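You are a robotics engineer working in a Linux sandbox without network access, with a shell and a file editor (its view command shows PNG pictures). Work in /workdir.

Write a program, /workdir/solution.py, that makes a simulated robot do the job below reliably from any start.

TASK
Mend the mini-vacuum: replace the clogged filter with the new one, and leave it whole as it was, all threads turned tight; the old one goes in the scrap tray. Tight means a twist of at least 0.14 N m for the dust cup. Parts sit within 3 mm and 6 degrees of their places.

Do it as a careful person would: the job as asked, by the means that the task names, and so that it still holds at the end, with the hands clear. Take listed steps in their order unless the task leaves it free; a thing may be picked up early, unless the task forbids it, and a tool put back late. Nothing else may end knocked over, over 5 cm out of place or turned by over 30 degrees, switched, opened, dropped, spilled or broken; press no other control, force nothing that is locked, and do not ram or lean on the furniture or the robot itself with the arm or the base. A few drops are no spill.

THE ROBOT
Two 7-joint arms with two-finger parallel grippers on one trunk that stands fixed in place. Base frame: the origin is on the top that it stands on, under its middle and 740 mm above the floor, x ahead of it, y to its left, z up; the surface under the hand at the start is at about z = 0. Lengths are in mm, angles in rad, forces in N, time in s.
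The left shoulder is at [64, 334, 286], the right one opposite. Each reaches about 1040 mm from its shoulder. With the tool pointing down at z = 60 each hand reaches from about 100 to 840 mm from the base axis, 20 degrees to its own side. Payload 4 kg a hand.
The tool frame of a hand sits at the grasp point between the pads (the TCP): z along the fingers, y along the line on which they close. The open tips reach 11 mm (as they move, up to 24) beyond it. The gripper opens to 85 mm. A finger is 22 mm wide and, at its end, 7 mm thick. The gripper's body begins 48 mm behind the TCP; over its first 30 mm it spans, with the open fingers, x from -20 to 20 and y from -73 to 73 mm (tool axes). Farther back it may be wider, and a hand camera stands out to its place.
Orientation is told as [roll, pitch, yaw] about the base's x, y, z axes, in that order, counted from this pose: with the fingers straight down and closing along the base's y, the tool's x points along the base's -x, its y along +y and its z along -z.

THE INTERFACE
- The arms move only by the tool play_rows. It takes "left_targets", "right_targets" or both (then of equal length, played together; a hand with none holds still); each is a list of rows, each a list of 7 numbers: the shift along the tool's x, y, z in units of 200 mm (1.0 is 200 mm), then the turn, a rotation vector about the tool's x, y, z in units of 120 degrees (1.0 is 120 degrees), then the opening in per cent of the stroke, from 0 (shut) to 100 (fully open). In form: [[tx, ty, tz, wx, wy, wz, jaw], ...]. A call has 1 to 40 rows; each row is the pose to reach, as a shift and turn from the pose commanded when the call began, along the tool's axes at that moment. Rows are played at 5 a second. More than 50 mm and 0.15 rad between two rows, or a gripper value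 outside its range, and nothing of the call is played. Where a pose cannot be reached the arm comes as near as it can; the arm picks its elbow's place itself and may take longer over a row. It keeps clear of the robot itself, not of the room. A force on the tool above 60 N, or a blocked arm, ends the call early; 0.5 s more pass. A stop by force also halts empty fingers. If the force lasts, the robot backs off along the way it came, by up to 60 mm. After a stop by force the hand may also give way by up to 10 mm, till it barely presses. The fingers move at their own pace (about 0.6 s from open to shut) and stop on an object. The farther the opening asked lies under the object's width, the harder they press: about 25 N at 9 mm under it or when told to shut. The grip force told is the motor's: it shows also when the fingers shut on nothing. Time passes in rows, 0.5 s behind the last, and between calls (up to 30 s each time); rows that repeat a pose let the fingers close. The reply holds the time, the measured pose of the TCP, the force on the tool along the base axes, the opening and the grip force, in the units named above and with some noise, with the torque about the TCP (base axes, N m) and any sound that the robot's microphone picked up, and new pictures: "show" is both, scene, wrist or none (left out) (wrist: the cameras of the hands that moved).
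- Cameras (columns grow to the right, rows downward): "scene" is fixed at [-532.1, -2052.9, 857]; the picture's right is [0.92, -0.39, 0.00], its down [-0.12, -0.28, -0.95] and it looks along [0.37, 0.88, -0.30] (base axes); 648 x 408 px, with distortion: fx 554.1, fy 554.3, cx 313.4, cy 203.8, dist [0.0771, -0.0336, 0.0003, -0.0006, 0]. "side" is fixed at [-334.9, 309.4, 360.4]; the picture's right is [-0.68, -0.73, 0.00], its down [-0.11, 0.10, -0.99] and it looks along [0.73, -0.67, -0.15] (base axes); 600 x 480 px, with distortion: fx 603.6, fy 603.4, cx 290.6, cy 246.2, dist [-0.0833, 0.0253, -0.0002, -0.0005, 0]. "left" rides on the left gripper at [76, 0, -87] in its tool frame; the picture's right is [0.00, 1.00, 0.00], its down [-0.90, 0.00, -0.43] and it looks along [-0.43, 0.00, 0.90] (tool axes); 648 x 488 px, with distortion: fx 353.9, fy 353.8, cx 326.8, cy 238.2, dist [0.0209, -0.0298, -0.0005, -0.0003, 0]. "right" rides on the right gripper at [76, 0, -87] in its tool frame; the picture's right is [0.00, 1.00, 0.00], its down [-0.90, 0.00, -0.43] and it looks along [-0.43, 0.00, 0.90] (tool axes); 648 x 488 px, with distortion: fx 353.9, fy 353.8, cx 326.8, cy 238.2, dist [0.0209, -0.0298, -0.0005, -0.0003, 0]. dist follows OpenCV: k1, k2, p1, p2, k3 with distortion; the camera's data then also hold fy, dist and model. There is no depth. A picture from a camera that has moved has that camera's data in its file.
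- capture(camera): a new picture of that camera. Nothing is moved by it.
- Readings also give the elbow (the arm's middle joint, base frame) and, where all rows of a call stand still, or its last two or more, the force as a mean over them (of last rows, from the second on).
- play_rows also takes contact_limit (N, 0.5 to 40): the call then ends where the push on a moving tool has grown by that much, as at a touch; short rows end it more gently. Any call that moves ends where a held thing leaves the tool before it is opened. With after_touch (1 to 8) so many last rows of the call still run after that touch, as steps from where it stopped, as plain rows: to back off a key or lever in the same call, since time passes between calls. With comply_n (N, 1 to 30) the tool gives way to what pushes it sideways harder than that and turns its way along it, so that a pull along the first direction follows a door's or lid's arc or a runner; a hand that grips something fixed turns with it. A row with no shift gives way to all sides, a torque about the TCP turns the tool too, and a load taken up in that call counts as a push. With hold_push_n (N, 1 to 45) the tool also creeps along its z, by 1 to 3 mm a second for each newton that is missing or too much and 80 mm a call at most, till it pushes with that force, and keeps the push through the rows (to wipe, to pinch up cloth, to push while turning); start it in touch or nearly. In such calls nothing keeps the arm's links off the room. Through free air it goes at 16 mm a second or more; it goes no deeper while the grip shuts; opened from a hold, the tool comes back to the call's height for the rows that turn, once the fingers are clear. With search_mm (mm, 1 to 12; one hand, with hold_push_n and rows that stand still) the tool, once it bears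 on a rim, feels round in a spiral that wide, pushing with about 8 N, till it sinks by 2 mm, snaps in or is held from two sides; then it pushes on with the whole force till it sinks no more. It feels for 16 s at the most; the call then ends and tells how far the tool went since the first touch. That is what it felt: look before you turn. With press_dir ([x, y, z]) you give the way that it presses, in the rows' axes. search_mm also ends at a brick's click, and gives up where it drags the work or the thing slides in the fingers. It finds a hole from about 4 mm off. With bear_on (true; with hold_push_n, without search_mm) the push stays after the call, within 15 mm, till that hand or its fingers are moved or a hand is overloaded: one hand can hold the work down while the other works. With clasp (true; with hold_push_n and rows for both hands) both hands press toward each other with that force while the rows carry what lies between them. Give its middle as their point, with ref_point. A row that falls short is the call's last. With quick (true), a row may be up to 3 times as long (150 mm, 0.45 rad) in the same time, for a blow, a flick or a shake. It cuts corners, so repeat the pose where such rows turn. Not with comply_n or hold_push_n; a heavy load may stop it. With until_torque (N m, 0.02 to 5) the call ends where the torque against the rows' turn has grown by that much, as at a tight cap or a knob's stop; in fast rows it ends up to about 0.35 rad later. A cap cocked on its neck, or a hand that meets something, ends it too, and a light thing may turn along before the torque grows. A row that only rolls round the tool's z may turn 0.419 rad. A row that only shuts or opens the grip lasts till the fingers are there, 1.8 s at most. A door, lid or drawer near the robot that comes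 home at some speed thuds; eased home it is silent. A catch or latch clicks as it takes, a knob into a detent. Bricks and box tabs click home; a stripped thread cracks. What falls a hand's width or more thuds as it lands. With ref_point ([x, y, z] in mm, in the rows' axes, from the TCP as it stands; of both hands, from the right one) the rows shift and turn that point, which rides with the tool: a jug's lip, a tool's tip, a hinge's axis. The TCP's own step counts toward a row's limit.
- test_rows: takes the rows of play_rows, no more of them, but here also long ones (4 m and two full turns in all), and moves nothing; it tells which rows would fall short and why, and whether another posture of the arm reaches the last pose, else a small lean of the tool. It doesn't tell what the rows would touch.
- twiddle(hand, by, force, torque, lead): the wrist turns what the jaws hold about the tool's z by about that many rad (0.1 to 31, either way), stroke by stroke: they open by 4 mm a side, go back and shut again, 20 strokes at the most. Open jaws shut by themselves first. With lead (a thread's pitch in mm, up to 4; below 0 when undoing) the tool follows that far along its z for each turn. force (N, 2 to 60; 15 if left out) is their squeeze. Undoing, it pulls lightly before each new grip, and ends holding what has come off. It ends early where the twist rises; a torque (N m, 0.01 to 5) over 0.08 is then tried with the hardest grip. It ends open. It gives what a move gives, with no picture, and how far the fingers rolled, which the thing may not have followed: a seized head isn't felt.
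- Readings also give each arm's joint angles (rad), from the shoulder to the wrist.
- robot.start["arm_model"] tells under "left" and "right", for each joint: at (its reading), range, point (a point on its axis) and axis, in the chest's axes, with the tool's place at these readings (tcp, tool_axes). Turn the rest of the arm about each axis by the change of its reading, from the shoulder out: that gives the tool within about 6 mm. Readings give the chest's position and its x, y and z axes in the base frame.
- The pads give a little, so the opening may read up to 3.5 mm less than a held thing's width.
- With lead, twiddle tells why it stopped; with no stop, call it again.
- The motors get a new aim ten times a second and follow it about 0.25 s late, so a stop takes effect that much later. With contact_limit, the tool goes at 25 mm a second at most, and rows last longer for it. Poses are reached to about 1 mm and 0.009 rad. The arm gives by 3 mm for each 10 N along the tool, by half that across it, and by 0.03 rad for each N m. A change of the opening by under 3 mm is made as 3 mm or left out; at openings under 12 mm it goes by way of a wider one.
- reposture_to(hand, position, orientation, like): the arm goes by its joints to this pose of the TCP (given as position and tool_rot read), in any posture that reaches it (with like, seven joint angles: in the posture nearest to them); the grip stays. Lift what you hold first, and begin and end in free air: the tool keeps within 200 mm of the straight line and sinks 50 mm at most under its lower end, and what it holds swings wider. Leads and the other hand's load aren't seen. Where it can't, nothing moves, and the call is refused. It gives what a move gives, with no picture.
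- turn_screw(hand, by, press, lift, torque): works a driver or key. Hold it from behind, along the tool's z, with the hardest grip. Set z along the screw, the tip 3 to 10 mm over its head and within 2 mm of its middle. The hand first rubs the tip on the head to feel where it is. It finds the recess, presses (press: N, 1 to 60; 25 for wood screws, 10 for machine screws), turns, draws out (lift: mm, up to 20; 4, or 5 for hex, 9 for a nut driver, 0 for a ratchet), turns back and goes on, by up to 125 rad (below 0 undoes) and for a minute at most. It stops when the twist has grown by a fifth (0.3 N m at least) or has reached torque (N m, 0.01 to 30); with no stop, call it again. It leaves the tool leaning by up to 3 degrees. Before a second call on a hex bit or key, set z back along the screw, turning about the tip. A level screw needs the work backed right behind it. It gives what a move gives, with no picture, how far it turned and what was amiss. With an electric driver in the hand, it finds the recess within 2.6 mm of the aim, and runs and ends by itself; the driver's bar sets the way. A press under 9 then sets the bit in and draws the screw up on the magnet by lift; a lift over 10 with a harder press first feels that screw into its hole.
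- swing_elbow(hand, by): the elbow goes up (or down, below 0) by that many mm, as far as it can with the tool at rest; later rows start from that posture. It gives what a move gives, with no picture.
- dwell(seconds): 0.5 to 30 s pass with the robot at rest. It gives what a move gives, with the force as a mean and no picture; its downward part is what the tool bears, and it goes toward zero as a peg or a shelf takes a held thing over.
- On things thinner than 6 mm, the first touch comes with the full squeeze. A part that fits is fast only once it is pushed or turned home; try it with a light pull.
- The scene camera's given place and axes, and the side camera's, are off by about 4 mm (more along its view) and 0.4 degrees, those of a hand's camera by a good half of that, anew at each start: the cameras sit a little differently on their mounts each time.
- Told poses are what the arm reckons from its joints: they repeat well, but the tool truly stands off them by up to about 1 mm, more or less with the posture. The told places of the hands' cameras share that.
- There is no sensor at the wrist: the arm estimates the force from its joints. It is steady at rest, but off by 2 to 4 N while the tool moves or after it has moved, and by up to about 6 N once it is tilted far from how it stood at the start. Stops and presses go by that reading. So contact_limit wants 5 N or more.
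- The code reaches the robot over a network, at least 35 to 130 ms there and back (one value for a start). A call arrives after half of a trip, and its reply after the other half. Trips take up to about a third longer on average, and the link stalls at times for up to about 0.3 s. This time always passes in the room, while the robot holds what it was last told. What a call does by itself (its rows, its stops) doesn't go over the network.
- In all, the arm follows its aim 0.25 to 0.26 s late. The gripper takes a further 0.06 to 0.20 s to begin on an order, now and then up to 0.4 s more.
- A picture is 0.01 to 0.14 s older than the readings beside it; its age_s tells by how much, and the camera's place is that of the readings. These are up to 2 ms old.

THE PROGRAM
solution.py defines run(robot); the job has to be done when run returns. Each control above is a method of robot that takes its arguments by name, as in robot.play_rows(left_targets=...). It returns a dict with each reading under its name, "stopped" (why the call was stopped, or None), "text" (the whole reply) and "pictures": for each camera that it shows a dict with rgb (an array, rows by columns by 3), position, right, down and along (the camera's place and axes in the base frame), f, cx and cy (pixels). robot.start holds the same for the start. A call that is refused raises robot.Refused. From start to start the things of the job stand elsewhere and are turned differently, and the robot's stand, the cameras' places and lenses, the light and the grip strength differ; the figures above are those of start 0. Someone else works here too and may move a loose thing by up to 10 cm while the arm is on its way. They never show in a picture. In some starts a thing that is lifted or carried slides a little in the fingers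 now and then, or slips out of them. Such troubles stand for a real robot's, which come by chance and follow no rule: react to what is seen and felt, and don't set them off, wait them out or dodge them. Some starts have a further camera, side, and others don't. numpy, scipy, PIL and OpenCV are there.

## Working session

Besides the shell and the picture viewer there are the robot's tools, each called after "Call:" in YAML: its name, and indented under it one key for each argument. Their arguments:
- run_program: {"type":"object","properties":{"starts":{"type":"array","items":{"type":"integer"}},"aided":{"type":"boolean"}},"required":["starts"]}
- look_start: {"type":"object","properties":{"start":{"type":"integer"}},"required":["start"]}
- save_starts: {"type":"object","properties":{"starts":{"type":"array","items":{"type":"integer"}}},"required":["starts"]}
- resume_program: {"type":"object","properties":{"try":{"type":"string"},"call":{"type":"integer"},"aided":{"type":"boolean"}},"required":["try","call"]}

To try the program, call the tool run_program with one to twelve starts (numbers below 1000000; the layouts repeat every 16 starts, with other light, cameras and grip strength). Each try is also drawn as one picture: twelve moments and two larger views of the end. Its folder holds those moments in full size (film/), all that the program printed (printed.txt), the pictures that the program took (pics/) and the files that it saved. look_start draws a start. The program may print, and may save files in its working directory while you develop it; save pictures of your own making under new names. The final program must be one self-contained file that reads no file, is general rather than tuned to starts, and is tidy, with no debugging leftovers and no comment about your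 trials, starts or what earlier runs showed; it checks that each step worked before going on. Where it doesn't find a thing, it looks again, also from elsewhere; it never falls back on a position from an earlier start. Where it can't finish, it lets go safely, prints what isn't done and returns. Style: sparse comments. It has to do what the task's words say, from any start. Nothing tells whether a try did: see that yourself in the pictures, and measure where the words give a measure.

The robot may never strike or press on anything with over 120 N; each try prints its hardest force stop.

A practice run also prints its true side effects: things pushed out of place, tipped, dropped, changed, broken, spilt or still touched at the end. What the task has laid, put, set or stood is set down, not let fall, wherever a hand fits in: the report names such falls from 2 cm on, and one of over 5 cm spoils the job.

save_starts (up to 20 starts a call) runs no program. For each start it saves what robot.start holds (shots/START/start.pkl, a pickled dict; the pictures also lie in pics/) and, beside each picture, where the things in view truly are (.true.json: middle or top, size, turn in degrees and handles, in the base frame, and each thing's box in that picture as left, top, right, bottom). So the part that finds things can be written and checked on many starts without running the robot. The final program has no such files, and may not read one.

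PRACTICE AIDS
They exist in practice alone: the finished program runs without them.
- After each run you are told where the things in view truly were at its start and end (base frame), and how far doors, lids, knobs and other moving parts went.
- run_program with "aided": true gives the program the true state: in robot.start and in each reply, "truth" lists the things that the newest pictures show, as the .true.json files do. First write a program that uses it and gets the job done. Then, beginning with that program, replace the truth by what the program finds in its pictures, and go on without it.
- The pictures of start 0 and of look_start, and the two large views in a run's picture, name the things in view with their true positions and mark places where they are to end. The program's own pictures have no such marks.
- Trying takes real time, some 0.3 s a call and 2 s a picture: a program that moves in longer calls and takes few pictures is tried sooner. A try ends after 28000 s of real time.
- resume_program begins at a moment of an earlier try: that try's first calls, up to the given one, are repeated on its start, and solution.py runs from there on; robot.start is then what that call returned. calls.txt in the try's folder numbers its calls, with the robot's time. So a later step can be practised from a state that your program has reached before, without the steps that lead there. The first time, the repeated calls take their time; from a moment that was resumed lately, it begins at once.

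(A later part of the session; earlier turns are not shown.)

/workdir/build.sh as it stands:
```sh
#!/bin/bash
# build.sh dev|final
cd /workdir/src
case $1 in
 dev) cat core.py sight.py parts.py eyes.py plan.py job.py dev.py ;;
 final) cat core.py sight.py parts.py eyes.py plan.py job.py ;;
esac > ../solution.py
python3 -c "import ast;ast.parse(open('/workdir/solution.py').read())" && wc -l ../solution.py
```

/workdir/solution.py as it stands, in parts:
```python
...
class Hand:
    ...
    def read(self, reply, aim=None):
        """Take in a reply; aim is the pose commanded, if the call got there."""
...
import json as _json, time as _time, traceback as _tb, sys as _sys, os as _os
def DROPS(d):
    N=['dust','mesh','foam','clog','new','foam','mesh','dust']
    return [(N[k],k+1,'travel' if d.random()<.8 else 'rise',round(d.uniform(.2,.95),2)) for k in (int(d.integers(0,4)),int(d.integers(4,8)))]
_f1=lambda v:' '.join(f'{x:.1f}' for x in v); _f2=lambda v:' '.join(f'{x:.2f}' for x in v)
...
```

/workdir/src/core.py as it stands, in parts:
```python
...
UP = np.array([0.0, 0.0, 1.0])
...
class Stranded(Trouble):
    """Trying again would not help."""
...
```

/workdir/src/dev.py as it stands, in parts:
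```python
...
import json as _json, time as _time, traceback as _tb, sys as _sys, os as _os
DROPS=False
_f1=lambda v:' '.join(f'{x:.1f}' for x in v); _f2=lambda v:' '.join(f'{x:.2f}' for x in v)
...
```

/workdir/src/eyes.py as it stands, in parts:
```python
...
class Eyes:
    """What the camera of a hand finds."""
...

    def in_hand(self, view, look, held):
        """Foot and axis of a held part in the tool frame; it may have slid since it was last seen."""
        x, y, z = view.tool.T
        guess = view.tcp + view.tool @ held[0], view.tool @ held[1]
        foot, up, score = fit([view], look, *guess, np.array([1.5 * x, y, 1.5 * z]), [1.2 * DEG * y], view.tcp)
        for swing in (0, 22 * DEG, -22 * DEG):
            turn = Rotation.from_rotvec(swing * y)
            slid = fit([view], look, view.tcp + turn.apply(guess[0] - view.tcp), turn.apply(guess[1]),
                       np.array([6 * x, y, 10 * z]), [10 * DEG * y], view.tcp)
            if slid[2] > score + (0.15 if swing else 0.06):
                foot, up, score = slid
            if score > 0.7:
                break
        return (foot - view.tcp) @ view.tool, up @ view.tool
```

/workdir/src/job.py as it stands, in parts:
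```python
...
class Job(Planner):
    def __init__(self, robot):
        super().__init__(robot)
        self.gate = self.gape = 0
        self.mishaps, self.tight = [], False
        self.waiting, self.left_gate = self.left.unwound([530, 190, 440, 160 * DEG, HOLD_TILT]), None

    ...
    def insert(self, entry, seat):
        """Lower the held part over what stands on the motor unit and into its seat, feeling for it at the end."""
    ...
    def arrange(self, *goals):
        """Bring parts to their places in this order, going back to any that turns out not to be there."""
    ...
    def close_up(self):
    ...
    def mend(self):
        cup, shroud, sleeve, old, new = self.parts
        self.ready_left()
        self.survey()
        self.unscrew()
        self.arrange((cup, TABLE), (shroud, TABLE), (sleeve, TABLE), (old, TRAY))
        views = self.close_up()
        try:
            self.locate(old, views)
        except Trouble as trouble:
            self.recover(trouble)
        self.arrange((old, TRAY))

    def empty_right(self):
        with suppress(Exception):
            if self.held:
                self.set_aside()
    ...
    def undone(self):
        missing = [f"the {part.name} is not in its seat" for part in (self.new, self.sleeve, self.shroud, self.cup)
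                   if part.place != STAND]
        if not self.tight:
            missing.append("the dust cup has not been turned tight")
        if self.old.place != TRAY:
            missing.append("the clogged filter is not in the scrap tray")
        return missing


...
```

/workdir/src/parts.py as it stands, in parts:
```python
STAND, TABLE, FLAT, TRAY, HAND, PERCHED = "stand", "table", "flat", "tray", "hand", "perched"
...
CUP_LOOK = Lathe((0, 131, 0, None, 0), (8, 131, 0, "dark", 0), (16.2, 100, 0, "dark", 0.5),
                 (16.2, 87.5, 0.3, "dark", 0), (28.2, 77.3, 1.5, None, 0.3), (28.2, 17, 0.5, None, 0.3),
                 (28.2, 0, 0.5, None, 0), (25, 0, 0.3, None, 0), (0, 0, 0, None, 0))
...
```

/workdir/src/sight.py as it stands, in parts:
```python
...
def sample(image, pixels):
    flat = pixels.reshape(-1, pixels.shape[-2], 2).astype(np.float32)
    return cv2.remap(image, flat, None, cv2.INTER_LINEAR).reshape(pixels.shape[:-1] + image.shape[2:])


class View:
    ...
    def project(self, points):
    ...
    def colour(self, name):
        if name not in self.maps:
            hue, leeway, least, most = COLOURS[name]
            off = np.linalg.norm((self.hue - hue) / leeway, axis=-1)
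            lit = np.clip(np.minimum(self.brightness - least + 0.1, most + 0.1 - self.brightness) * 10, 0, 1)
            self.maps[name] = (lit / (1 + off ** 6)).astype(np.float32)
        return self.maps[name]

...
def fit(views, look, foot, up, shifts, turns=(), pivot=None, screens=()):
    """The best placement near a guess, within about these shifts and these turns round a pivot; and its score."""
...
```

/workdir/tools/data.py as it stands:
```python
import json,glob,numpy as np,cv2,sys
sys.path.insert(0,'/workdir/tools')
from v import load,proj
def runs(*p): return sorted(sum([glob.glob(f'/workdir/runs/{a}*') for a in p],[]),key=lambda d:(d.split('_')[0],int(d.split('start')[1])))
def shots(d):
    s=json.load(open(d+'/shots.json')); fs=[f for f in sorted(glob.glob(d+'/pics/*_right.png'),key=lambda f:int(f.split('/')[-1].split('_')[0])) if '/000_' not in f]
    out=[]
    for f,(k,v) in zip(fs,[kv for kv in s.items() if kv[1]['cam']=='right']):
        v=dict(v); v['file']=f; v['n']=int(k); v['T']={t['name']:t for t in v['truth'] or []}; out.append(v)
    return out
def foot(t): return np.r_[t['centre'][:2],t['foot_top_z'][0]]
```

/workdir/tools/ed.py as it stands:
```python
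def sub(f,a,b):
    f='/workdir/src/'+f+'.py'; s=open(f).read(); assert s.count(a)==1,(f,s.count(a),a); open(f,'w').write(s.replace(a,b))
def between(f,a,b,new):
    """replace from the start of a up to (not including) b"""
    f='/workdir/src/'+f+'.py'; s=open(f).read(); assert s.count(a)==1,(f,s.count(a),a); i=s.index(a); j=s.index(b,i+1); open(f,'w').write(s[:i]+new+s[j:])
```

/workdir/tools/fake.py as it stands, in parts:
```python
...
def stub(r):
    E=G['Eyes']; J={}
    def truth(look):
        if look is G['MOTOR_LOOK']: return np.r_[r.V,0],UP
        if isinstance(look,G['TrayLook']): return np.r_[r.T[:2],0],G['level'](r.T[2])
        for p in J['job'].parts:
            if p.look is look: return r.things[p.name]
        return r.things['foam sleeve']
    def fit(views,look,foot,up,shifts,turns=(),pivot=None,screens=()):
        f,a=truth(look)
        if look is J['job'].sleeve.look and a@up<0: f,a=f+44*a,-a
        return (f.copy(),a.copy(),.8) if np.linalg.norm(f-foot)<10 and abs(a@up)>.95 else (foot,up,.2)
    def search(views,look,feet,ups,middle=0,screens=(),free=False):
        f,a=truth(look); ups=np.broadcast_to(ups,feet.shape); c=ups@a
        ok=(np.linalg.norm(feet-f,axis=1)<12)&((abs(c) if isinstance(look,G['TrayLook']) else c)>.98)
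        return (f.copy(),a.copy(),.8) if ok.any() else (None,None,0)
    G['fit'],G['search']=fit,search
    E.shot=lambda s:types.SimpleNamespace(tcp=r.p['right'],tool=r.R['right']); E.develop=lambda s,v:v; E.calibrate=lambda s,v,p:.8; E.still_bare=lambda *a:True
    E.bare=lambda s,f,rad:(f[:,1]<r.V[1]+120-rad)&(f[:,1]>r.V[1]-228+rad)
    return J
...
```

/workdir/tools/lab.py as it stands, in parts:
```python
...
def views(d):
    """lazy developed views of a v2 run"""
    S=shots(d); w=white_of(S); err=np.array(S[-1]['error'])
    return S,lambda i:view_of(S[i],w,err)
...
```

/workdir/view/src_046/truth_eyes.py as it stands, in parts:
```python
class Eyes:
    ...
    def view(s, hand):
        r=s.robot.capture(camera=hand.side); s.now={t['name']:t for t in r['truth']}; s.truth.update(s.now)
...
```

```bash
cd /workdir && python3 - <<'PY'
import sys; sys.path.insert(0,'tools')
from ed import *
sub('eyes','''    def in_hand(self, view, look, held):''','''    def shows(self, views, point, colour):
        return np.mean([sample(view.colour(colour), view.project(point[None])) for view in views]) > 0.4

    def in_hand(self, view, look, held):''')
sub('job','''        self.mishaps, self.tight = [], False
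''','''        self.mishaps, self.tight, self.nozzle_off = [], False, False
''')
sub('job','''        views = self.close_up()
        try:
''','''        views = self.close_up()
        self.nozzle_off = not self.eyes.shows(views, cup.foot + (cup.length - 6) * UP, "dark")
        try:
''')
sub('job','''        self.arrange((old, TRAY))

    def empty_right''','''        self.arrange((old, TRAY))
        if self.undone():
            raise Stranded("the vacuum is not whole")

    def empty_right''')
sub('job','''        if self.old.place != TRAY:
            missing''','''        if self.nozzle_off:
            missing.append("the nozzle is not on the dust cup")
        if self.old.place != TRAY:
            missing''')
PY
sed -i "s/E.still_bare=lambda \*a:True/E.still_bare=lambda *a:True; E.shows=lambda *a:True/" tools/fake.py
cat tools/lab.py | head -40; python3 tools/fake.py 0 5 | cut -c1-400
```

```text
"""offline vision bench"""
import sys,types,time; sys.path.insert(0,'/workdir/tools')
from data import *
def src(*names): return ''.join(open(f'/workdir/src/{n}.py').read() for n in names)
m=types.ModuleType('sol'); sys.modules['sol']=m; G=m.__dict__
import os
exec(compile(src('core','sight','parts','eyes','plan','job'),'sol','exec'),G)
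globals().update({k:v for k,v in G.items() if not k.startswith('__')})
np.set_printoptions(precision=2,suppress=True,linewidth=200)
def mount_of(d):
    if os.path.exists(d+'/mount.json'): return tuple(np.array(x) for x in json.load(open(d+'/mount.json')))
    s=shots(d)[0]; p=load(s['file']); r=s['reply']; R=Rotation.from_euler('xyz',r['right_tool_rot']).as_matrix()@DOWNWARD
    return np.array([75.7,0,-86.5]),R.T@camera_axes(p)
_m={}
def view_of(s,white=None,mount=None):
    d=s['file'].split('/pics')[0]
    if d not in _m: _m[d]=mount_of(d)
    v=View(load(s['file']),_m[d],np.array(s['reply']['right_position']),s['reply']['right_opening'])
    if mount is not None: v.correct(mount)
    if white is not None: v.develop(white)
    return v
def white_of(S): return table_colour([load(s['file']) for s in S[:4]])
def draw(v,items,c=None,w=None,size=480,mask=True):
    im=(255*(v.picture['rgb'][:,:,::-1]/255.)**.65).astype(np.uint8).copy()
    if mask: im[(cv2.dilate(v.clear,np.ones((3,3)))-v.clear)>0]=(255,0,255)
    if c is None: o=np.zeros(2); k=1
    else:
        u=v.project(np.asarray(c,float)).round().astype(int); u=np.clip(u,0,[647,487]); im=cv2.copyMakeBorder(im,300,300,300,300,0)[u[1]+300-w:u[1]+300+w,u[0]+300-w:u[0]+300+w]; k=size/(2*w); o=u-w-.5
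        im=cv2.resize(im,(size,size),interpolation=cv2.INTER_CUBIC)
    for look,f,a in items:
        P,T,W=look.edges(np.array([f],float),np.array([a],float),v.eye)
        for p,x in zip((v.project(P[0])-o)*k-.5,W[0]):
            if x>.1: cv2.circle(im,tuple((p*16).round().astype(int)),20 if k>1.5 else 10,(0,255,0),-1,cv2.LINE_AA,4)
    return im
def sheet(ims,cols,out='/workdir/view/a.png'):
    ims=list(ims)+[ims[0]*0]*(-len(ims)%cols); cv2.imwrite(out,np.vstack([np.hstack(ims[i:i+cols]) for i in range(0,len(ims),cols)]))
def views(d):
    """lazy developed views of a v2 run"""
    S=shots(d); w=white_of(S); err=np.array(S[-1]['error'])
    return S,lambda i:view_of(S[i],w,err)
0 [230.0, -200.0] 7s T346  t:dus66 p:dus12 t:dus63 p:dus(136,-44)144 t:mes-144 p:mes(122,82)-108 t:foa-144/10 p:foa(-88,82)-108/10 t:clo-144/10 p:clo(44,-144)168/10 t:new(-86,-163)162/40 p:new-144/40 t:foa(-88,82)-108/10 p:foa-144/10 t:mes(122,82)-114 p:mes-144 t:dus(136,-44)-162 p:dus-9 t:dus6 p:dus63 t:dus-48 
5 [280.0, -200.0] 6s T353  t:dus60 p:dus5 t:dus56 p:dus(136,-44)144 t:mes-150 p:mes(122,82)-108 t:foa-150 p:foa(-60,96)-90 t:clo-150 p:clo(97,-164)-144 t:new(-115,-36)-90/30 p:new-156/30 t:foa(-60,96)-102 p:foa-150 t:mes(122,82)-114 p:mes-150 t:dus(136,-44)-168 p:dus-21 t:dus-0 p:dus56 t:dus-56 
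```

```bash
cd /workdir && cat > /tmp/noz.py <<'PY'
import sys; sys.path.insert(0,'/workdir/tools')
from lab import *
for d in runs('038','040','046'):
    try: S,V=views(d)
    except Exception as e: print(d,e); continue
    idx=[i for i,s in enumerate(S) if 'close_up' in s['who'] and 'overview' in s['who']][-4:]
    if not idx: continue
    vs=[V(i) for i in idx]
    T={}
    for i in idx: T.update(S[i]['T'])
    f=np.r_[T['vacuum motor unit']['centre'][:2],118]
    f,_,sc=fit(vs,CUP_LOOK,f,UP,np.diag([6,6,6]))
    f[2]=118
    print(d[-12:],f'{sc:.2f}',[round(float(sample(v.colour('dark'),v.project((f+125*UP)[None]))[0]),2) for v in vs],Eyes.shows(None,vs,f+125*UP,'dark'))
PY
python3 /tmp/noz.py | head -50
```

```text
038_start200 0.82 [1.0, 1.0, 1.0, 0.99] True
038_start201 0.82 [1.0, 1.0, 1.0, 1.0] True
038_start202 0.83 [1.0, 1.0, 1.0, 1.0] True
038_start203 0.85 [1.0, 1.0, 1.0, 1.0] True
038_start204 0.81 [1.0, 1.0, 1.0, 1.0] True
038_start205 0.84 [1.0, 1.0, 1.0, 1.0] True
038_start206 0.82 [1.0, 1.0, 1.0, 1.0] True
038_start207 0.85 [1.0, 1.0, 1.0, 0.99] True
038_start209 0.84 [1.0, 1.0, 1.0, 1.0] True
038_start211 0.84 [1.0, 1.0, 1.0, 1.0] True
038_start212 0.81 [1.0, 1.0, 1.0, 1.0] True
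038_start214 0.84 [1.0, 1.0, 1.0, 1.0] True
040_start240 0.86 [1.0, 1.0, 1.0, 1.0] True
040_start241 0.81 [1.0, 1.0, 1.0, 0.99] True
040_start242 0.83 [1.0, 1.0, 1.0, 1.0] True
040_start243 0.79 [1.0, 1.0, 1.0, 1.0] True
040_start244 0.82 [1.0, 1.0, 1.0, 1.0] True
040_start246 0.84 [1.0, 1.0, 1.0, 0.98] True
040_start247 0.80 [1.0, 1.0, 1.0, 0.99] True
040_start248 0.81 [1.0, 1.0, 1.0, 0.99] True
040_start249 0.82 [0.98] True
040_start250 0.85 [1.0, 1.0, 1.0, 1.0] True
040_start251 0.85 [1.0, 1.0, 1.0, 1.0] True
046_start401 0.83 [0.0, 0.0, 0.0, 0.0] False
046_start406 0.83 [1.0, 1.0, 1.0, 1.0] True
046_start409 0.82 [1.0, 1.0, 0.89, 1.0] True
046_start411 0.83 [1.0, 1.0, 1.0, 1.0] True
```

```bash
cd /workdir && cat > tools/mkdrop1.sh <<'EOF'
cd /workdir; ./build.sh dev; python3 - <<'PY'
s=open('/workdir/solution.py').read()
s=s.replace("DROPS=False","""def DROPS(d):
    N=['dust','mesh','foam','clog','new','foam','mesh','dust']
    return [(N[k],k+1,'travel' if d.random()<.8 else 'rise',round(d.uniform(.2,.95),2)) for k in (int(d.integers(0,8)),)]""")
open('/workdir/solution.py','w').write(s)
PY
EOF
bash tools/mkdrop1.sh; awk 'length>120' src/{core,sight,parts,eyes,plan,job}.py | head
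```

```text
1774 ../solution.py
```

Call:
run_program:
  starts: [416,417,418,419,420,421,422,423,428,429,430,431]
  aided: true

```text
start 416: the program ran to its end; ended at 261 s after 117 calls; force stops 0; side effects: none; picture: runs/047_start416/film.png
truly, at the start (base frame, mm): vacuum motor unit middle [230.0, -200.0, 69.0], turned -90.0 degrees; new filter middle [144.0, -363.0, 30.0], turned -21.0 degrees; dust cup middle [230.0, -200.0, 168.0], turned -90.0 degrees; crevice nozzle middle [230.0, -200.0, 227.0], turned -90.0 degrees; scrap top [274.0, -344.0, 4.0], turned -104.0 degrees; green spray head middle [385.0, 9.0, 56.0], turned -90.0 degrees; light switch rocker middle [685.0, -650.0, 453.0], turned to 7.0 degrees (shut -7.0, open 7.0); mophead leaflet middle [339.0, -660.0, 133.0], turned -90.0 degrees; blue spray head middle [310.0, 9.0, 56.0], turned -90.0 degrees; vacuum leaflet middle [563.0, -239.0, 133.0], turned -90.0 degrees; yellow spray head middle [235.0, 9.0, 56.0], turned -90.0 degrees; scrap tray middle [274.0, -344.0, 15.0], turned -104.0 degrees; peg board middle [310.0, 5.0, 26.0], turned -90.0 degrees
truly, at the end (base frame, mm): vacuum motor unit middle [230.0, -200.0, 69.0], turned -90.0 degrees; new filter middle [144.0, -363.0, 30.0], turned -21.0 degrees; mesh shroud middle [230.0, -200.0, 148.0], turned -90.0 degrees; dust cup middle [283.0, -365.0, 41.0], turned 27.0 degrees; crevice nozzle middle [258.0, -319.0, 17.0], turned 27.0 degrees; scrap top [274.0, -346.0, 4.0], turned -104.0 degrees; sprayer leaflet middle [569.0, 250.0, 133.0], turned -90.0 degrees; yellow spray head middle [235.0, 9.0, 56.0], turned -90.0 degrees; dosing cup middle [155.0, -5.0, 28.0], turned -90.0 degrees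; scrap tray middle [274.0, -346.0, 15.0], turned -104.0 degrees; green spray head middle [385.0, 9.0, 56.0], turned -90.0 degrees; blue spray head middle [310.0, 9.0, 56.0], turned -90.0 degrees; cloth gripper middle [40.0, -450.0, 8.0], turned -90.0 degrees
truly, parts that move: light switch rocker turns from -7 (shut) to 7 (open) degrees: 7 at the start, 7 to 7 on the way, 7 at the end
calls 117 sim 261 real 469 cpu 90  INJECTED drop at row 17 of 36 travel<go_above | the dust cup slipped out of the fingers. | Stopped, because the dust cup is not to be seen.

start 417: the program ran to its end; ended at 499 s after 272 calls; force stops 0; side effects: none; picture: runs/047_start417/film.png
truly, at the start (base frame, mm): vacuum motor unit middle [280.0, -200.0, 69.0], turned -90.0 degrees; new filter middle [310.0, -80.0, 30.0], turned -118.0 degrees; dust cup middle [280.0, -200.0, 168.0], turned -90.0 degrees; crevice nozzle middle [280.0, -200.0, 227.0], turned -90.0 degrees; scrap top [249.0, -328.0, 4.0], turned -89.0 degrees; mophead leaflet middle [389.0, -660.0, 133.0], turned -90.0 degrees; blue spray head middle [360.0, 9.0, 56.0], turned -90.0 degrees; green spray head middle [435.0, 9.0, 56.0], turned -90.0 degrees; yellow spray head middle [285.0, 9.0, 56.0], turned -90.0 degrees; swivel post middle [170.0, -450.0, 28.0], turned 0.0 degrees; peg board middle [360.0, 5.0, 26.0], turned -90.0 degrees; light switch rocker middle [735.0, -650.0, 453.0], turned to 7.0 degrees (shut -7.0, open 7.0); vacuum leaflet middle [605.0, -192.0, 133.0], turned -90.0 degrees; scrap tray middle [249.0, -328.0, 15.0], turned -89.0 degrees; dosing cup middle [205.0, -5.0, 28.0], turned -90.0 degrees; mop frame middle [140.0, -645.0, 24.0], turned -90.0 degrees
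truly, at the end (base frame, mm): vacuum motor unit middle [279.0, -201.0, 69.0], turned -90.0 degrees; new filter middle [279.0, -200.0, 140.0], turned -174.0 degrees; dust cup middle [279.0, -201.0, 168.0], turned 136.0 degrees; crevice nozzle middle [279.0, -201.0, 227.0], turned 136.0 degrees; clogged filter middle [249.0, -327.0, 34.0], turned -102.0 degrees; scrap top [249.0, -328.0, 4.0], turned -89.0 degrees; yellow spray head middle [285.0, 9.0, 56.0], turned -90.0 degrees; sprayer leaflet middle [619.0, 250.0, 133.0], turned -90.0 degrees; dosing cup middle [205.0, -5.0, 28.0], turned -90.0 degrees; blue spray head middle [360.0, 9.0, 56.0], turned -90.0 degrees; scrap tray middle [249.0, -328.0, 15.0], turned -89.0 degrees; green spray head middle [435.0, 9.0, 56.0], turned -90.0 degrees; green screw collar middle [205.0, 70.0, 18.0], turned -90.0 degrees; peg board middle [360.0, 5.0, 26.0], turned -90.0 degrees
truly, parts that move: light switch rocker turns from -7 (shut) to 7 (open) degrees: 7 at the start, 7 to 7 on the way, 7 at the end
calls 272 sim 499 real 795 cpu 54  the mesh shroud slipped out of the fingers. | INJECTED drop at row 5 of 6 rise<lift | the dust cup slipped out of the fingers. | Done:

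start 418: the program ran to its end; ended at 581 s after 301 calls; force stops 0; side effects: none; picture: runs/047_start418/film.png
truly, at the start (base frame, mm): vacuum motor unit middle [230.0, -200.0, 69.0], turned -90.0 degrees; new filter middle [188.0, -133.0, 30.0], turned 31.0 degrees; dust cup middle [230.0, -200.0, 168.0], turned -90.0 degrees; crevice nozzle middle [230.0, -200.0, 227.0], turned -90.0 degrees; scrap top [229.0, -348.0, 4.0], turned -94.0 degrees; mophead leaflet middle [339.0, -660.0, 133.0], turned -90.0 degrees; green spray head middle [385.0, 9.0, 56.0], turned -90.0 degrees; blue spray head middle [310.0, 9.0, 56.0], turned -90.0 degrees; scrap tray middle [229.0, -348.0, 15.0], turned -94.0 degrees; vacuum leaflet middle [560.0, -231.0, 133.0], turned -90.0 degrees; yellow spray head middle [235.0, 9.0, 56.0], turned -90.0 degrees; swivel post middle [120.0, -450.0, 28.0], turned 0.0 degrees; peg board middle [310.0, 5.0, 26.0], turned -90.0 degrees
truly, at the end (base frame, mm): vacuum motor unit middle [230.0, -200.0, 69.0], turned -85.0 degrees; new filter middle [230.0, -200.0, 140.0], turned -29.0 degrees; dust cup middle [230.0, -200.0, 168.0], turned 37.0 degrees; crevice nozzle middle [426.0, -420.0, 11.0], turned 8.0 degrees; clogged filter middle [228.0, -347.0, 34.0], turned -136.0 degrees; scrap top [229.0, -348.0, 4.0], turned -94.0 degrees; sprayer leaflet middle [569.0, 250.0, 133.0], turned -90.0 degrees; yellow spray head middle [235.0, 9.0, 56.0], turned -90.0 degrees; dosing cup middle [155.0, -5.0, 28.0], turned -90.0 degrees; blue spray head middle [310.0, 9.0, 56.0], turned -90.0 degrees; scrap tray middle [229.0, -348.0, 15.0], turned -94.0 degrees; green spray head middle [385.0, 9.0, 56.0], turned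 -90.0 degrees; green screw collar middle [155.0, 70.0, 18.0], turned -90.0 degrees; peg board middle [310.0, 5.0, 26.0], turned -90.0 degrees; swivel post middle [120.0, -450.0, 28.0], turned 0.0 degrees
calls 301 sim 581 real 911 cpu 55  INJECTED drop at row 1 of 6 rise<unscrew | the dust cup has slid down to its nozzle. | the dust cup is not where it was. | the mesh shroud is not in its seat. | Stopped, because the vacuum is not whole.

start 419: the program ran to its end; ended at 328 s after 196 calls; force stops 0; side effects: none; picture: runs/047_start419/film.png
truly, at the start (base frame, mm): vacuum motor unit middle [230.0, -200.0, 69.0], turned -90.0 degrees; new filter middle [155.0, -143.0, 30.0], turned 159.0 degrees; dust cup middle [230.0, -200.0, 168.0], turned -90.0 degrees; crevice nozzle middle [230.0, -200.0, 227.0], turned -90.0 degrees; scrap top [279.0, -344.0, 4.0], turned -59.0 degrees; green spray head middle [385.0, 9.0, 56.0], turned -90.0 degrees; blue spray head middle [310.0, 9.0, 56.0], turned -90.0 degrees; vacuum leaflet middle [556.0, -226.0, 133.0], turned -92.0 degrees; light switch rocker middle [685.0, -650.0, 453.0], turned to 7.0 degrees (shut -7.0, open 7.0); yellow spray head middle [235.0, 9.0, 56.0], turned -90.0 degrees; mophead leaflet middle [339.0, -660.0, 133.0], turned -90.0 degrees; scrap tray middle [279.0, -344.0, 15.0], turned -59.0 degrees; peg board middle [310.0, 5.0, 26.0], turned -90.0 degrees; sprayer leaflet middle [569.0, 250.0, 133.0], turned -90.0 degrees; swivel post middle [120.0, -450.0, 28.0], turned 0.0 degrees
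truly, at the end (base frame, mm): vacuum motor unit middle [230.0, -200.0, 69.0], turned -90.0 degrees; new filter middle [230.0, -199.0, 140.0], turned 82.0 degrees; foam sleeve middle [413.0, -165.0, 22.0], turned -74.0 degrees; mesh shroud middle [410.0, -109.0, 30.0], turned -63.0 degrees; dust cup middle [367.0, -272.0, 50.0], turned -45.0 degrees; crevice nozzle middle [367.0, -272.0, 109.0], turned -45.0 degrees; clogged filter middle [279.0, -343.0, 34.0], turned -120.0 degrees; scrap top [279.0, -344.0, 4.0], turned -59.0 degrees; vacuum leaflet middle [556.0, -226.0, 133.0], turned -92.0 degrees; green spray head middle [385.0, 9.0, 56.0], turned -90.0 degrees; blue spray head middle [310.0, 9.0, 56.0], turned -90.0 degrees; yellow spray head middle [235.0, 9.0, 56.0], turned -90.0 degrees; sprayer leaflet middle [569.0, 250.0, 133.0], turned -90.0 degrees; peg board middle [310.0, 5.0, 26.0], turned -90.0 degrees; scrap tray middle [279.0, -344.0, 15.0], turned -59.0 degrees; dosing cup middle [155.0, -5.0, 28.0], turned -90.0 degrees
truly, parts that move: light switch rocker turns from -7 (shut) to 7 (open) degrees: 7 at the start, 7 to 7 on the way, 7 at the end
calls 196 sim 328 real 508 cpu 30  the foam sleeve slipped out of the fingers. | the fingers met something beside the foam sleeve. | the fingers met something beside the foam sleeve. | the fingers met something beside the foam sleeve. | the fingers met something beside the foam sleeve. | Stopped, because the fingers met something beside the foam sleeve.

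start 420: the program ran to its end; ended at 141 s after 70 calls; force stops 0; side effects: none; picture: runs/047_start420/film.png
truly, at the start (base frame, mm): vacuum motor unit middle [280.0, -200.0, 69.0], turned -90.0 degrees; new filter middle [184.0, -147.0, 30.0], turned 19.0 degrees; dust cup middle [280.0, -200.0, 168.0], turned -90.0 degrees; crevice nozzle middle [280.0, -200.0, 227.0], turned -90.0 degrees; scrap top [229.0, -332.0, 4.0], turned -114.0 degrees; green spray head middle [435.0, 9.0, 56.0], turned -90.0 degrees; blue spray head middle [360.0, 9.0, 56.0], turned -90.0 degrees; vacuum leaflet middle [585.0, -197.0, 133.0], turned -93.0 degrees; yellow spray head middle [285.0, 9.0, 56.0], turned -90.0 degrees; peg board middle [360.0, 5.0, 26.0], turned -90.0 degrees; mophead leaflet middle [389.0, -660.0, 133.0], turned -90.0 degrees; dosing cup middle [205.0, -5.0, 28.0], turned -90.0 degrees; swivel post middle [170.0, -450.0, 28.0], turned 0.0 degrees; green screw collar middle [205.0, 70.0, 18.0], turned -90.0 degrees; scrap tray middle [229.0, -332.0, 15.0], turned -114.0 degrees; sprayer leaflet middle [619.0, 250.0, 133.0], turned -90.0 degrees
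truly, at the end (base frame, mm): vacuum motor unit middle [280.0, -200.0, 69.0], turned -90.0 degrees; new filter middle [184.0, -147.0, 30.0], turned 19.0 degrees; mesh shroud middle [280.0, -200.0, 148.0], turned -90.0 degrees; dust cup middle [534.0, -467.0, 28.0], turned -159.0 degrees; crevice nozzle middle [555.0, -522.0, 28.0], turned -159.0 degrees; scrap top [229.0, -332.0, 4.0], turned -114.0 degrees; sprayer leaflet middle [619.0, 250.0, 133.0], turned -90.0 degrees; vacuum leaflet middle [585.0, -197.0, 133.0], turned -93.0 degrees; scrap tray middle [229.0, -332.0, 15.0], turned -114.0 degrees; green spray head middle [435.0, 9.0, 56.0], turned -90.0 degrees; mophead leaflet middle [389.0, -660.0, 133.0], turned -90.0 degrees; swivel post middle [170.0, -450.0, 28.0], turned 0.0 degrees; light switch rocker middle [735.0, -650.0, 453.0], turned to 7.0 degrees (shut -7.0, open 7.0); blue spray head middle [360.0, 9.0, 56.0], turned -90.0 degrees
truly, parts that move: light switch rocker turns from -7 (shut) to 7 (open) degrees: 7 at the start, 7 to 7 on the way, 7 at the end
calls 70 sim 140 real 280 cpu 25  the dust cup slipped out of the fingers. | Stopped, because 'tilt'.

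start 421: the program ran to its end; ended at 597 s after 316 calls; force stops 0; side effects: none; picture: runs/047_start421/film.png
truly, at the start (base frame, mm): vacuum motor unit middle [280.0, -200.0, 69.0], turned -90.0 degrees; new filter middle [165.0, -236.0, 30.0], turned -57.0 degrees; dust cup middle [280.0, -200.0, 168.0], turned -90.0 degrees; crevice nozzle middle [280.0, -200.0, 227.0], turned -90.0 degrees; scrap top [377.0, -364.0, 4.0], turned -87.0 degrees; mophead leaflet middle [389.0, -660.0, 133.0], turned -90.0 degrees; green spray head middle [435.0, 9.0, 56.0], turned -90.0 degrees; blue spray head middle [360.0, 9.0, 56.0], turned -90.0 degrees; yellow spray head middle [285.0, 9.0, 56.0], turned -90.0 degrees; scrap tray middle [377.0, -364.0, 15.0], turned -87.0 degrees; light switch rocker middle [735.0, -650.0, 453.0], turned to 7.0 degrees (shut -7.0, open 7.0); vacuum leaflet middle [599.0, -290.0, 133.0], turned -90.0 degrees; peg board middle [360.0, 5.0, 26.0], turned -90.0 degrees; swivel post middle [170.0, -450.0, 28.0], turned 0.0 degrees; dosing cup middle [205.0, -5.0, 28.0], turned -90.0 degrees
truly, at the end (base frame, mm): vacuum motor unit middle [280.0, -201.0, 69.0], turned -90.0 degrees; new filter middle [280.0, -202.0, 140.0], turned 76.0 degrees; dust cup middle [280.0, -201.0, 168.0], turned -89.0 degrees; crevice nozzle middle [280.0, -201.0, 227.0], turned -89.0 degrees; clogged filter middle [377.0, -365.0, 34.0], turned -84.0 degrees; scrap top [377.0, -364.0, 4.0], turned -87.0 degrees; yellow spray head middle [285.0, 9.0, 56.0], turned -90.0 degrees; sprayer leaflet middle [619.0, 250.0, 133.0], turned -90.0 degrees; dosing cup middle [205.0, -5.0, 28.0], turned -90.0 degrees; blue spray head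 middle [360.0, 9.0, 56.0], turned -90.0 degrees; green spray head middle [435.0, 9.0, 56.0], turned -90.0 degrees; green screw collar middle [205.0, 70.0, 18.0], turned -90.0 degrees; peg board middle [360.0, 5.0, 26.0], turned -90.0 degrees
truly, parts that move: light switch rocker turns from -7 (shut) to 7 (open) degrees: 7 at the start, 7 to 7 on the way, 7 at the end
calls 316 sim 597 real 949 cpu 85  INJECTED drop at row 8 of 11 travel<go_above | the new filter slipped out of the fingers. | the mesh shroud is not where it was. | Done:

start 422: the program ran to its end; ended at 478 s after 222 calls; force stops 0; side effects: none; picture: runs/047_start422/film.png
truly, at the start (base frame, mm): vacuum motor unit middle [330.0, -200.0, 69.0], turned -90.0 degrees; new filter middle [188.0, -392.0, 30.0], turned 53.0 degrees; dust cup middle [330.0, -200.0, 168.0], turned -90.0 degrees; crevice nozzle middle [330.0, -200.0, 227.0], turned -90.0 degrees; scrap top [330.0, -357.0, 4.0], turned -95.0 degrees; mophead leaflet middle [439.0, -660.0, 133.0], turned -90.0 degrees; blue spray head middle [410.0, 9.0, 56.0], turned -90.0 degrees; yellow spray head middle [335.0, 9.0, 56.0], turned -90.0 degrees; green spray head middle [485.0, 9.0, 56.0], turned -90.0 degrees; light switch rocker middle [785.0, -650.0, 453.0], turned to 7.0 degrees (shut -7.0, open 7.0); swivel post middle [220.0, -450.0, 28.0], turned 0.0 degrees; scrap tray middle [330.0, -357.0, 15.0], turned -95.0 degrees; dosing cup middle [255.0, -5.0, 28.0], turned -90.0 degrees; peg board middle [410.0, 5.0, 26.0], turned -90.0 degrees
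truly, at the end (base frame, mm): vacuum motor unit middle [330.0, -200.0, 69.0], turned -90.0 degrees; new filter middle [218.0, -342.0, 13.0], turned 72.0 degrees; foam sleeve middle [159.0, -48.0, 22.0], turned -103.0 degrees; mesh shroud middle [467.0, -146.0, 30.0], turned -78.0 degrees; dust cup middle [243.0, -118.0, 50.0], turned 70.0 degrees; crevice nozzle middle [243.0, -118.0, 109.0], turned 70.0 degrees; clogged filter middle [332.0, -356.0, 34.0], turned -119.0 degrees; scrap top [330.0, -358.0, 4.0], turned -95.0 degrees; swivel post middle [220.0, -450.0, 28.0], turned 0.0 degrees; scrap tray middle [330.0, -358.0, 15.0], turned -95.0 degrees; cloth gripper middle [140.0, -450.0, 8.0], turned -90.0 degrees; cloth gripper middle [65.0, -450.0, 8.0], turned -90.0 degrees; sprayer leaflet middle [669.0, 250.0, 133.0], turned -90.0 degrees; black thumb nut middle [85.0, -525.0, 6.0], turned -90.0 degrees; cloth gripper middle [10.0, -510.0, 8.0], turned -90.0 degrees; green spray head middle [485.0, 9.0, 56.0], turned -90.0 degrees
truly, parts that move: light switch rocker turns from -7 (shut) to 7 (open) degrees: 7 at the start, 7 to 7 on the way, 7 at the end
calls 222 sim 478 real 725 cpu 152  the new filter slipped out of the fingers. | the new filter is not where it was. | the new filter is not where it was. | the new filter is not where it was. | the new filter is not where it was. | Stopped, because the new filter is not where it was.

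start 423: the program ran to its end; ended at 475 s after 260 calls; force stops 0; side effects: none; picture: runs/047_start423/film.png
truly, at the start (base frame, mm): vacuum motor unit middle [280.0, -300.0, 69.0], turned -90.0 degrees; new filter middle [140.0, -341.0, 30.0], turned -48.0 degrees; dust cup middle [280.0, -300.0, 168.0], turned -90.0 degrees; crevice nozzle middle [280.0, -300.0, 227.0], turned -90.0 degrees; scrap top [269.0, -428.0, 4.0], turned 15.0 degrees; blue spray head middle [360.0, -91.0, 56.0], turned -90.0 degrees; green spray head middle [435.0, -91.0, 56.0], turned -90.0 degrees; yellow spray head middle [285.0, -91.0, 56.0], turned -90.0 degrees; scrap tray middle [269.0, -428.0, 15.0], turned 15.0 degrees; peg board middle [360.0, -95.0, 26.0], turned -90.0 degrees; vacuum leaflet middle [609.0, -313.0, 133.0], turned -90.0 degrees
truly, at the end (base frame, mm): vacuum motor unit middle [281.0, -300.0, 69.0], turned -89.0 degrees; new filter middle [281.0, -301.0, 140.0], turned -28.0 degrees; dust cup middle [281.0, -300.0, 168.0], turned -89.0 degrees; crevice nozzle middle [281.0, -300.0, 227.0], turned -89.0 degrees; clogged filter middle [269.0, -425.0, 34.0], turned -150.0 degrees; scrap top [269.0, -428.0, 4.0], turned 15.0 degrees; yellow spray head middle [285.0, -91.0, 56.0], turned -90.0 degrees; sprayer leaflet middle [619.0, 150.0, 133.0], turned -90.0 degrees; blue spray head middle [360.0, -91.0, 56.0], turned -90.0 degrees; dosing cup middle [205.0, -105.0, 28.0], turned -90.0 degrees; green spray head middle [435.0, -91.0, 56.0], turned -90.0 degrees; scrap tray middle [269.0, -428.0, 15.0], turned 15.0 degrees; green screw collar middle [205.0, -30.0, 18.0], turned -90.0 degrees; peg board middle [360.0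, -95.0, 26.0], turned -90.0 degrees; yellow bottle middle [450.0, 360.0, 61.0], turned -90.0 degrees
calls 260 sim 475 real 781 cpu 50  INJECTED drop at row 1 of 6 rise<lift | the new filter slipped out of the fingers. | Done:

start 428: the program ran to its end; ended at 449 s after 253 calls; force stops 0; side effects: none; picture: runs/047_start428/film.png
truly, at the start (base frame, mm): vacuum motor unit middle [330.0, -200.0, 69.0], turned -90.0 degrees; new filter middle [189.0, -360.0, 30.0], turned -156.0 degrees; dust cup middle [330.0, -200.0, 168.0], turned -90.0 degrees; crevice nozzle middle [330.0, -200.0, 227.0], turned -90.0 degrees; scrap top [299.0, -335.0, 4.0], turned -98.0 degrees; green spray head middle [485.0, 9.0, 56.0], turned -90.0 degrees; blue spray head middle [410.0, 9.0, 56.0], turned -90.0 degrees; yellow spray head middle [335.0, 9.0, 56.0], turned -90.0 degrees; peg board middle [410.0, 5.0, 26.0], turned -90.0 degrees; vacuum leaflet middle [654.0, -199.0, 133.0], turned -87.0 degrees; dosing cup middle [255.0, -5.0, 28.0], turned -90.0 degrees; swivel post middle [220.0, -450.0, 28.0], turned 0.0 degrees; mophead leaflet middle [439.0, -660.0, 133.0], turned -90.0 degrees; scrap tray middle [299.0, -335.0, 15.0], turned -98.0 degrees
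truly, at the end (base frame, mm): vacuum motor unit middle [329.0, -200.0, 69.0], turned -92.0 degrees; new filter middle [329.0, -200.0, 140.0], turned -123.0 degrees; dust cup middle [329.0, -200.0, 168.0], turned -92.0 degrees; crevice nozzle middle [329.0, -200.0, 227.0], turned -92.0 degrees; clogged filter middle [299.0, -333.0, 34.0], turned -96.0 degrees; scrap top [299.0, -335.0, 4.0], turned -98.0 degrees; yellow spray head middle [335.0, 9.0, 56.0], turned -90.0 degrees; sprayer leaflet middle [669.0, 250.0, 133.0], turned -90.0 degrees; dosing cup middle [255.0, -5.0, 28.0], turned -90.0 degrees; blue spray head middle [410.0, 9.0, 56.0], turned -90.0 degrees; scrap tray middle [299.0, -335.0, 15.0], turned -98.0 degrees; green spray head middle [485.0, 9.0, 56.0], turned -90.0 degrees; green screw collar middle [255.0, 70.0, 18.0], turned -90.0 degrees; peg board middle [410.0, 5.0, 26.0], turned -90.0 degrees
calls 253 sim 449 real 766 cpu 42  INJECTED drop at row 6 of 16 travel<go_above | the foam sleeve slipped out of the fingers. | Done:

start 429: the program ran to its end; ended at 310 s after 171 calls; force stops 0; side effects: none; picture: runs/047_start429/film.png
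truly, at the start (base frame, mm): vacuum motor unit middle [280.0, -250.0, 69.0], turned -90.0 degrees; new filter middle [340.0, -195.0, 30.0], turned -22.0 degrees; dust cup middle [280.0, -250.0, 168.0], turned -90.0 degrees; crevice nozzle middle [280.0, -250.0, 227.0], turned -90.0 degrees; scrap top [411.0, -343.0, 4.0], turned -88.0 degrees; blue spray head middle [360.0, -41.0, 56.0], turned -90.0 degrees; green spray head middle [435.0, -41.0, 56.0], turned -90.0 degrees; mophead leaflet middle [389.0, -710.0, 133.0], turned -90.0 degrees; yellow spray head middle [285.0, -41.0, 56.0], turned -90.0 degrees; swivel post middle [170.0, -500.0, 28.0], turned 0.0 degrees; scrap tray middle [411.0, -343.0, 15.0], turned -88.0 degrees; peg board middle [360.0, -45.0, 26.0], turned -90.0 degrees
truly, at the end (base frame, mm): vacuum motor unit middle [280.0, -250.0, 69.0], turned -90.0 degrees; new filter middle [281.0, -250.0, 140.0], turned -11.0 degrees; foam sleeve middle [350.0, -270.0, 18.0], turned 133.0 degrees; mesh shroud middle [123.0, -168.0, 30.0], turned -35.0 degrees; dust cup middle [306.0, -421.0, 50.0], turned -80.0 degrees; crevice nozzle middle [306.0, -421.0, 109.0], turned -80.0 degrees; clogged filter middle [412.0, -345.0, 34.0], turned -131.0 degrees; scrap top [412.0, -343.0, 4.0], turned -88.0 degrees; scrap tray middle [412.0, -343.0, 15.0], turned -88.0 degrees; vacuum leaflet middle [597.0, -267.0, 133.0], turned -89.0 degrees; blue spray head middle [360.0, -41.0, 56.0], turned -90.0 degrees; yellow spray head middle [285.0, -41.0, 56.0], turned -90.0 degrees; green spray head middle [435.0, -41.0, 56.0], turned -90.0 degrees; sprayer leaflet middle [619.0, 200.0, 133.0], turned -90.0 degrees; peg board middle [360.0, -45.0, 26.0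], turned -90.0 degrees; dosing cup middle [205.0, -55.0, 28.0], turned -90.0 degrees
calls 171 sim 310 real 528 cpu 37  the foam sleeve slipped out of the fingers. | there is no clear way for the right hand. | there is no clear way for the right hand. | there is no clear way for the right hand. | there is no clear way for the right hand. | Stopped, because there is no clear way for the right hand.

start 430: the program ran to its end; ended at 745 s after 347 calls; force stops 0; side effects: none; picture: runs/047_start430/film.png
truly, at the start (base frame, mm): vacuum motor unit middle [230.0, -200.0, 69.0], turned -90.0 degrees; new filter middle [102.0, -176.0, 30.0], turned -139.0 degrees; dust cup middle [230.0, -200.0, 168.0], turned -90.0 degrees; crevice nozzle middle [230.0, -200.0, 227.0], turned -90.0 degrees; green spray head middle [385.0, 9.0, 56.0], turned -90.0 degrees; vacuum leaflet middle [558.0, -307.0, 133.0], turned -93.0 degrees; blue spray head middle [310.0, 9.0, 56.0], turned -90.0 degrees; light switch rocker middle [685.0, -650.0, 453.0], turned to 7.0 degrees (shut -7.0, open 7.0); mophead leaflet middle [339.0, -660.0, 133.0], turned -90.0 degrees; yellow spray head middle [235.0, 9.0, 56.0], turned -90.0 degrees; peg board middle [310.0, 5.0, 26.0], turned -90.0 degrees; scrap tray middle [254.0, -326.0, 15.0], turned 166.0 degrees; sprayer leaflet middle [569.0, 250.0, 133.0], turned -90.0 degrees; swivel post middle [120.0, -450.0, 28.0], turned 0.0 degrees
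truly, at the end (base frame, mm): vacuum motor unit middle [230.0, -200.0, 69.0], turned -92.0 degrees; new filter middle [230.0, -201.0, 140.0], turned 179.0 degrees; dust cup middle [230.0, -200.0, 168.0], turned 26.0 degrees; crevice nozzle middle [230.0, -200.0, 227.0], turned 26.0 degrees; clogged filter middle [248.0, -331.0, 34.0], turned -81.0 degrees; scrap top [245.0, -334.0, 4.0], turned 163.0 degrees; sprayer leaflet middle [569.0, 250.0, 133.0], turned -90.0 degrees; scrap tray middle [245.0, -334.0, 15.0], turned 163.0 degrees; swivel post middle [120.0, -450.0, 28.0], turned 0.0 degrees; yellow spray head middle [235.0, 9.0, 56.0], turned -90.0 degrees; blue spray head middle [310.0, 9.0, 56.0], turned -90.0 degrees; green spray head middle [385.0, 9.0, 56.0], turned -90.0 degrees; cloth gripper middle [40.0, -450.0, 8.0], turned -90.0 degrees
truly, parts that move: light switch rocker turns from -7 (shut) to 7 (open) degrees: 7 at the start, 7 to 7 on the way, 7 at the end
calls 347 sim 745 real 1150 cpu 102  INJECTED drop at row 18 of 30 travel<go_above | the dust cup slipped out of the fingers. | the dust cup slipped out of the fingers. | the dust cup slipped out of the fingers. | Done:

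start 431: the program ran to its end; ended at 460 s after 239 calls; force stops 0; side effects: none; picture: runs/047_start431/film.png
truly, at the start (base frame, mm): vacuum motor unit middle [280.0, -200.0, 69.0], turned -90.0 degrees; new filter middle [159.0, -286.0, 30.0], turned 150.0 degrees; dust cup middle [280.0, -200.0, 168.0], turned -90.0 degrees; crevice nozzle middle [280.0, -200.0, 227.0], turned -90.0 degrees; scrap top [376.0, -353.0, 4.0], turned -67.0 degrees; green spray head middle [435.0, 9.0, 56.0], turned -90.0 degrees; mophead leaflet middle [389.0, -660.0, 133.0], turned -90.0 degrees; blue spray head middle [360.0, 9.0, 56.0], turned -90.0 degrees; yellow spray head middle [285.0, 9.0, 56.0], turned -90.0 degrees; scrap tray middle [376.0, -353.0, 15.0], turned -67.0 degrees; light switch rocker middle [735.0, -650.0, 453.0], turned to 7.0 degrees (shut -7.0, open 7.0); peg board middle [360.0, 5.0, 26.0], turned -90.0 degrees; vacuum leaflet middle [608.0, -228.0, 133.0], turned -90.0 degrees; swivel post middle [170.0, -450.0, 28.0], turned 0.0 degrees; sprayer leaflet middle [619.0, 250.0, 133.0], turned -90.0 degrees
truly, at the end (base frame, mm): vacuum motor unit middle [280.0, -200.0, 69.0], turned -84.0 degrees; new filter middle [279.0, -199.0, 140.0], turned -162.0 degrees; dust cup middle [280.0, -200.0, 168.0], turned -86.0 degrees; crevice nozzle middle [280.0, -200.0, 227.0], turned -86.0 degrees; clogged filter middle [374.0, -353.0, 34.0], turned -121.0 degrees; scrap top [376.0, -353.0, 4.0], turned -67.0 degrees; yellow spray head middle [285.0, 9.0, 56.0], turned -90.0 degrees; sprayer leaflet middle [619.0, 250.0, 133.0], turned -90.0 degrees; dosing cup middle [205.0, -5.0, 28.0], turned -90.0 degrees; blue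 spray head middle [360.0, 9.0, 56.0], turned -90.0 degrees; green spray head middle [435.0, 9.0, 56.0], turned -90.0 degrees; green screw collar middle [205.0, 70.0, 18.0], turned -90.0 degrees; peg board middle [360.0, 5.0, 26.0], turned -90.0 degrees; scrap tray middle [376.0, -353.0, 15.0], turned -67.0 degrees
truly, parts that move: light switch rocker turns from -7 (shut) to 7 (open) degrees: 7 at the start, 7 to 7 on the way, 7 at the end
calls 239 sim 460 real 800 cpu 41  INJECTED drop at row 11 of 17 travel<go_above | the foam sleeve slipped out of the fingers. | Done:
```

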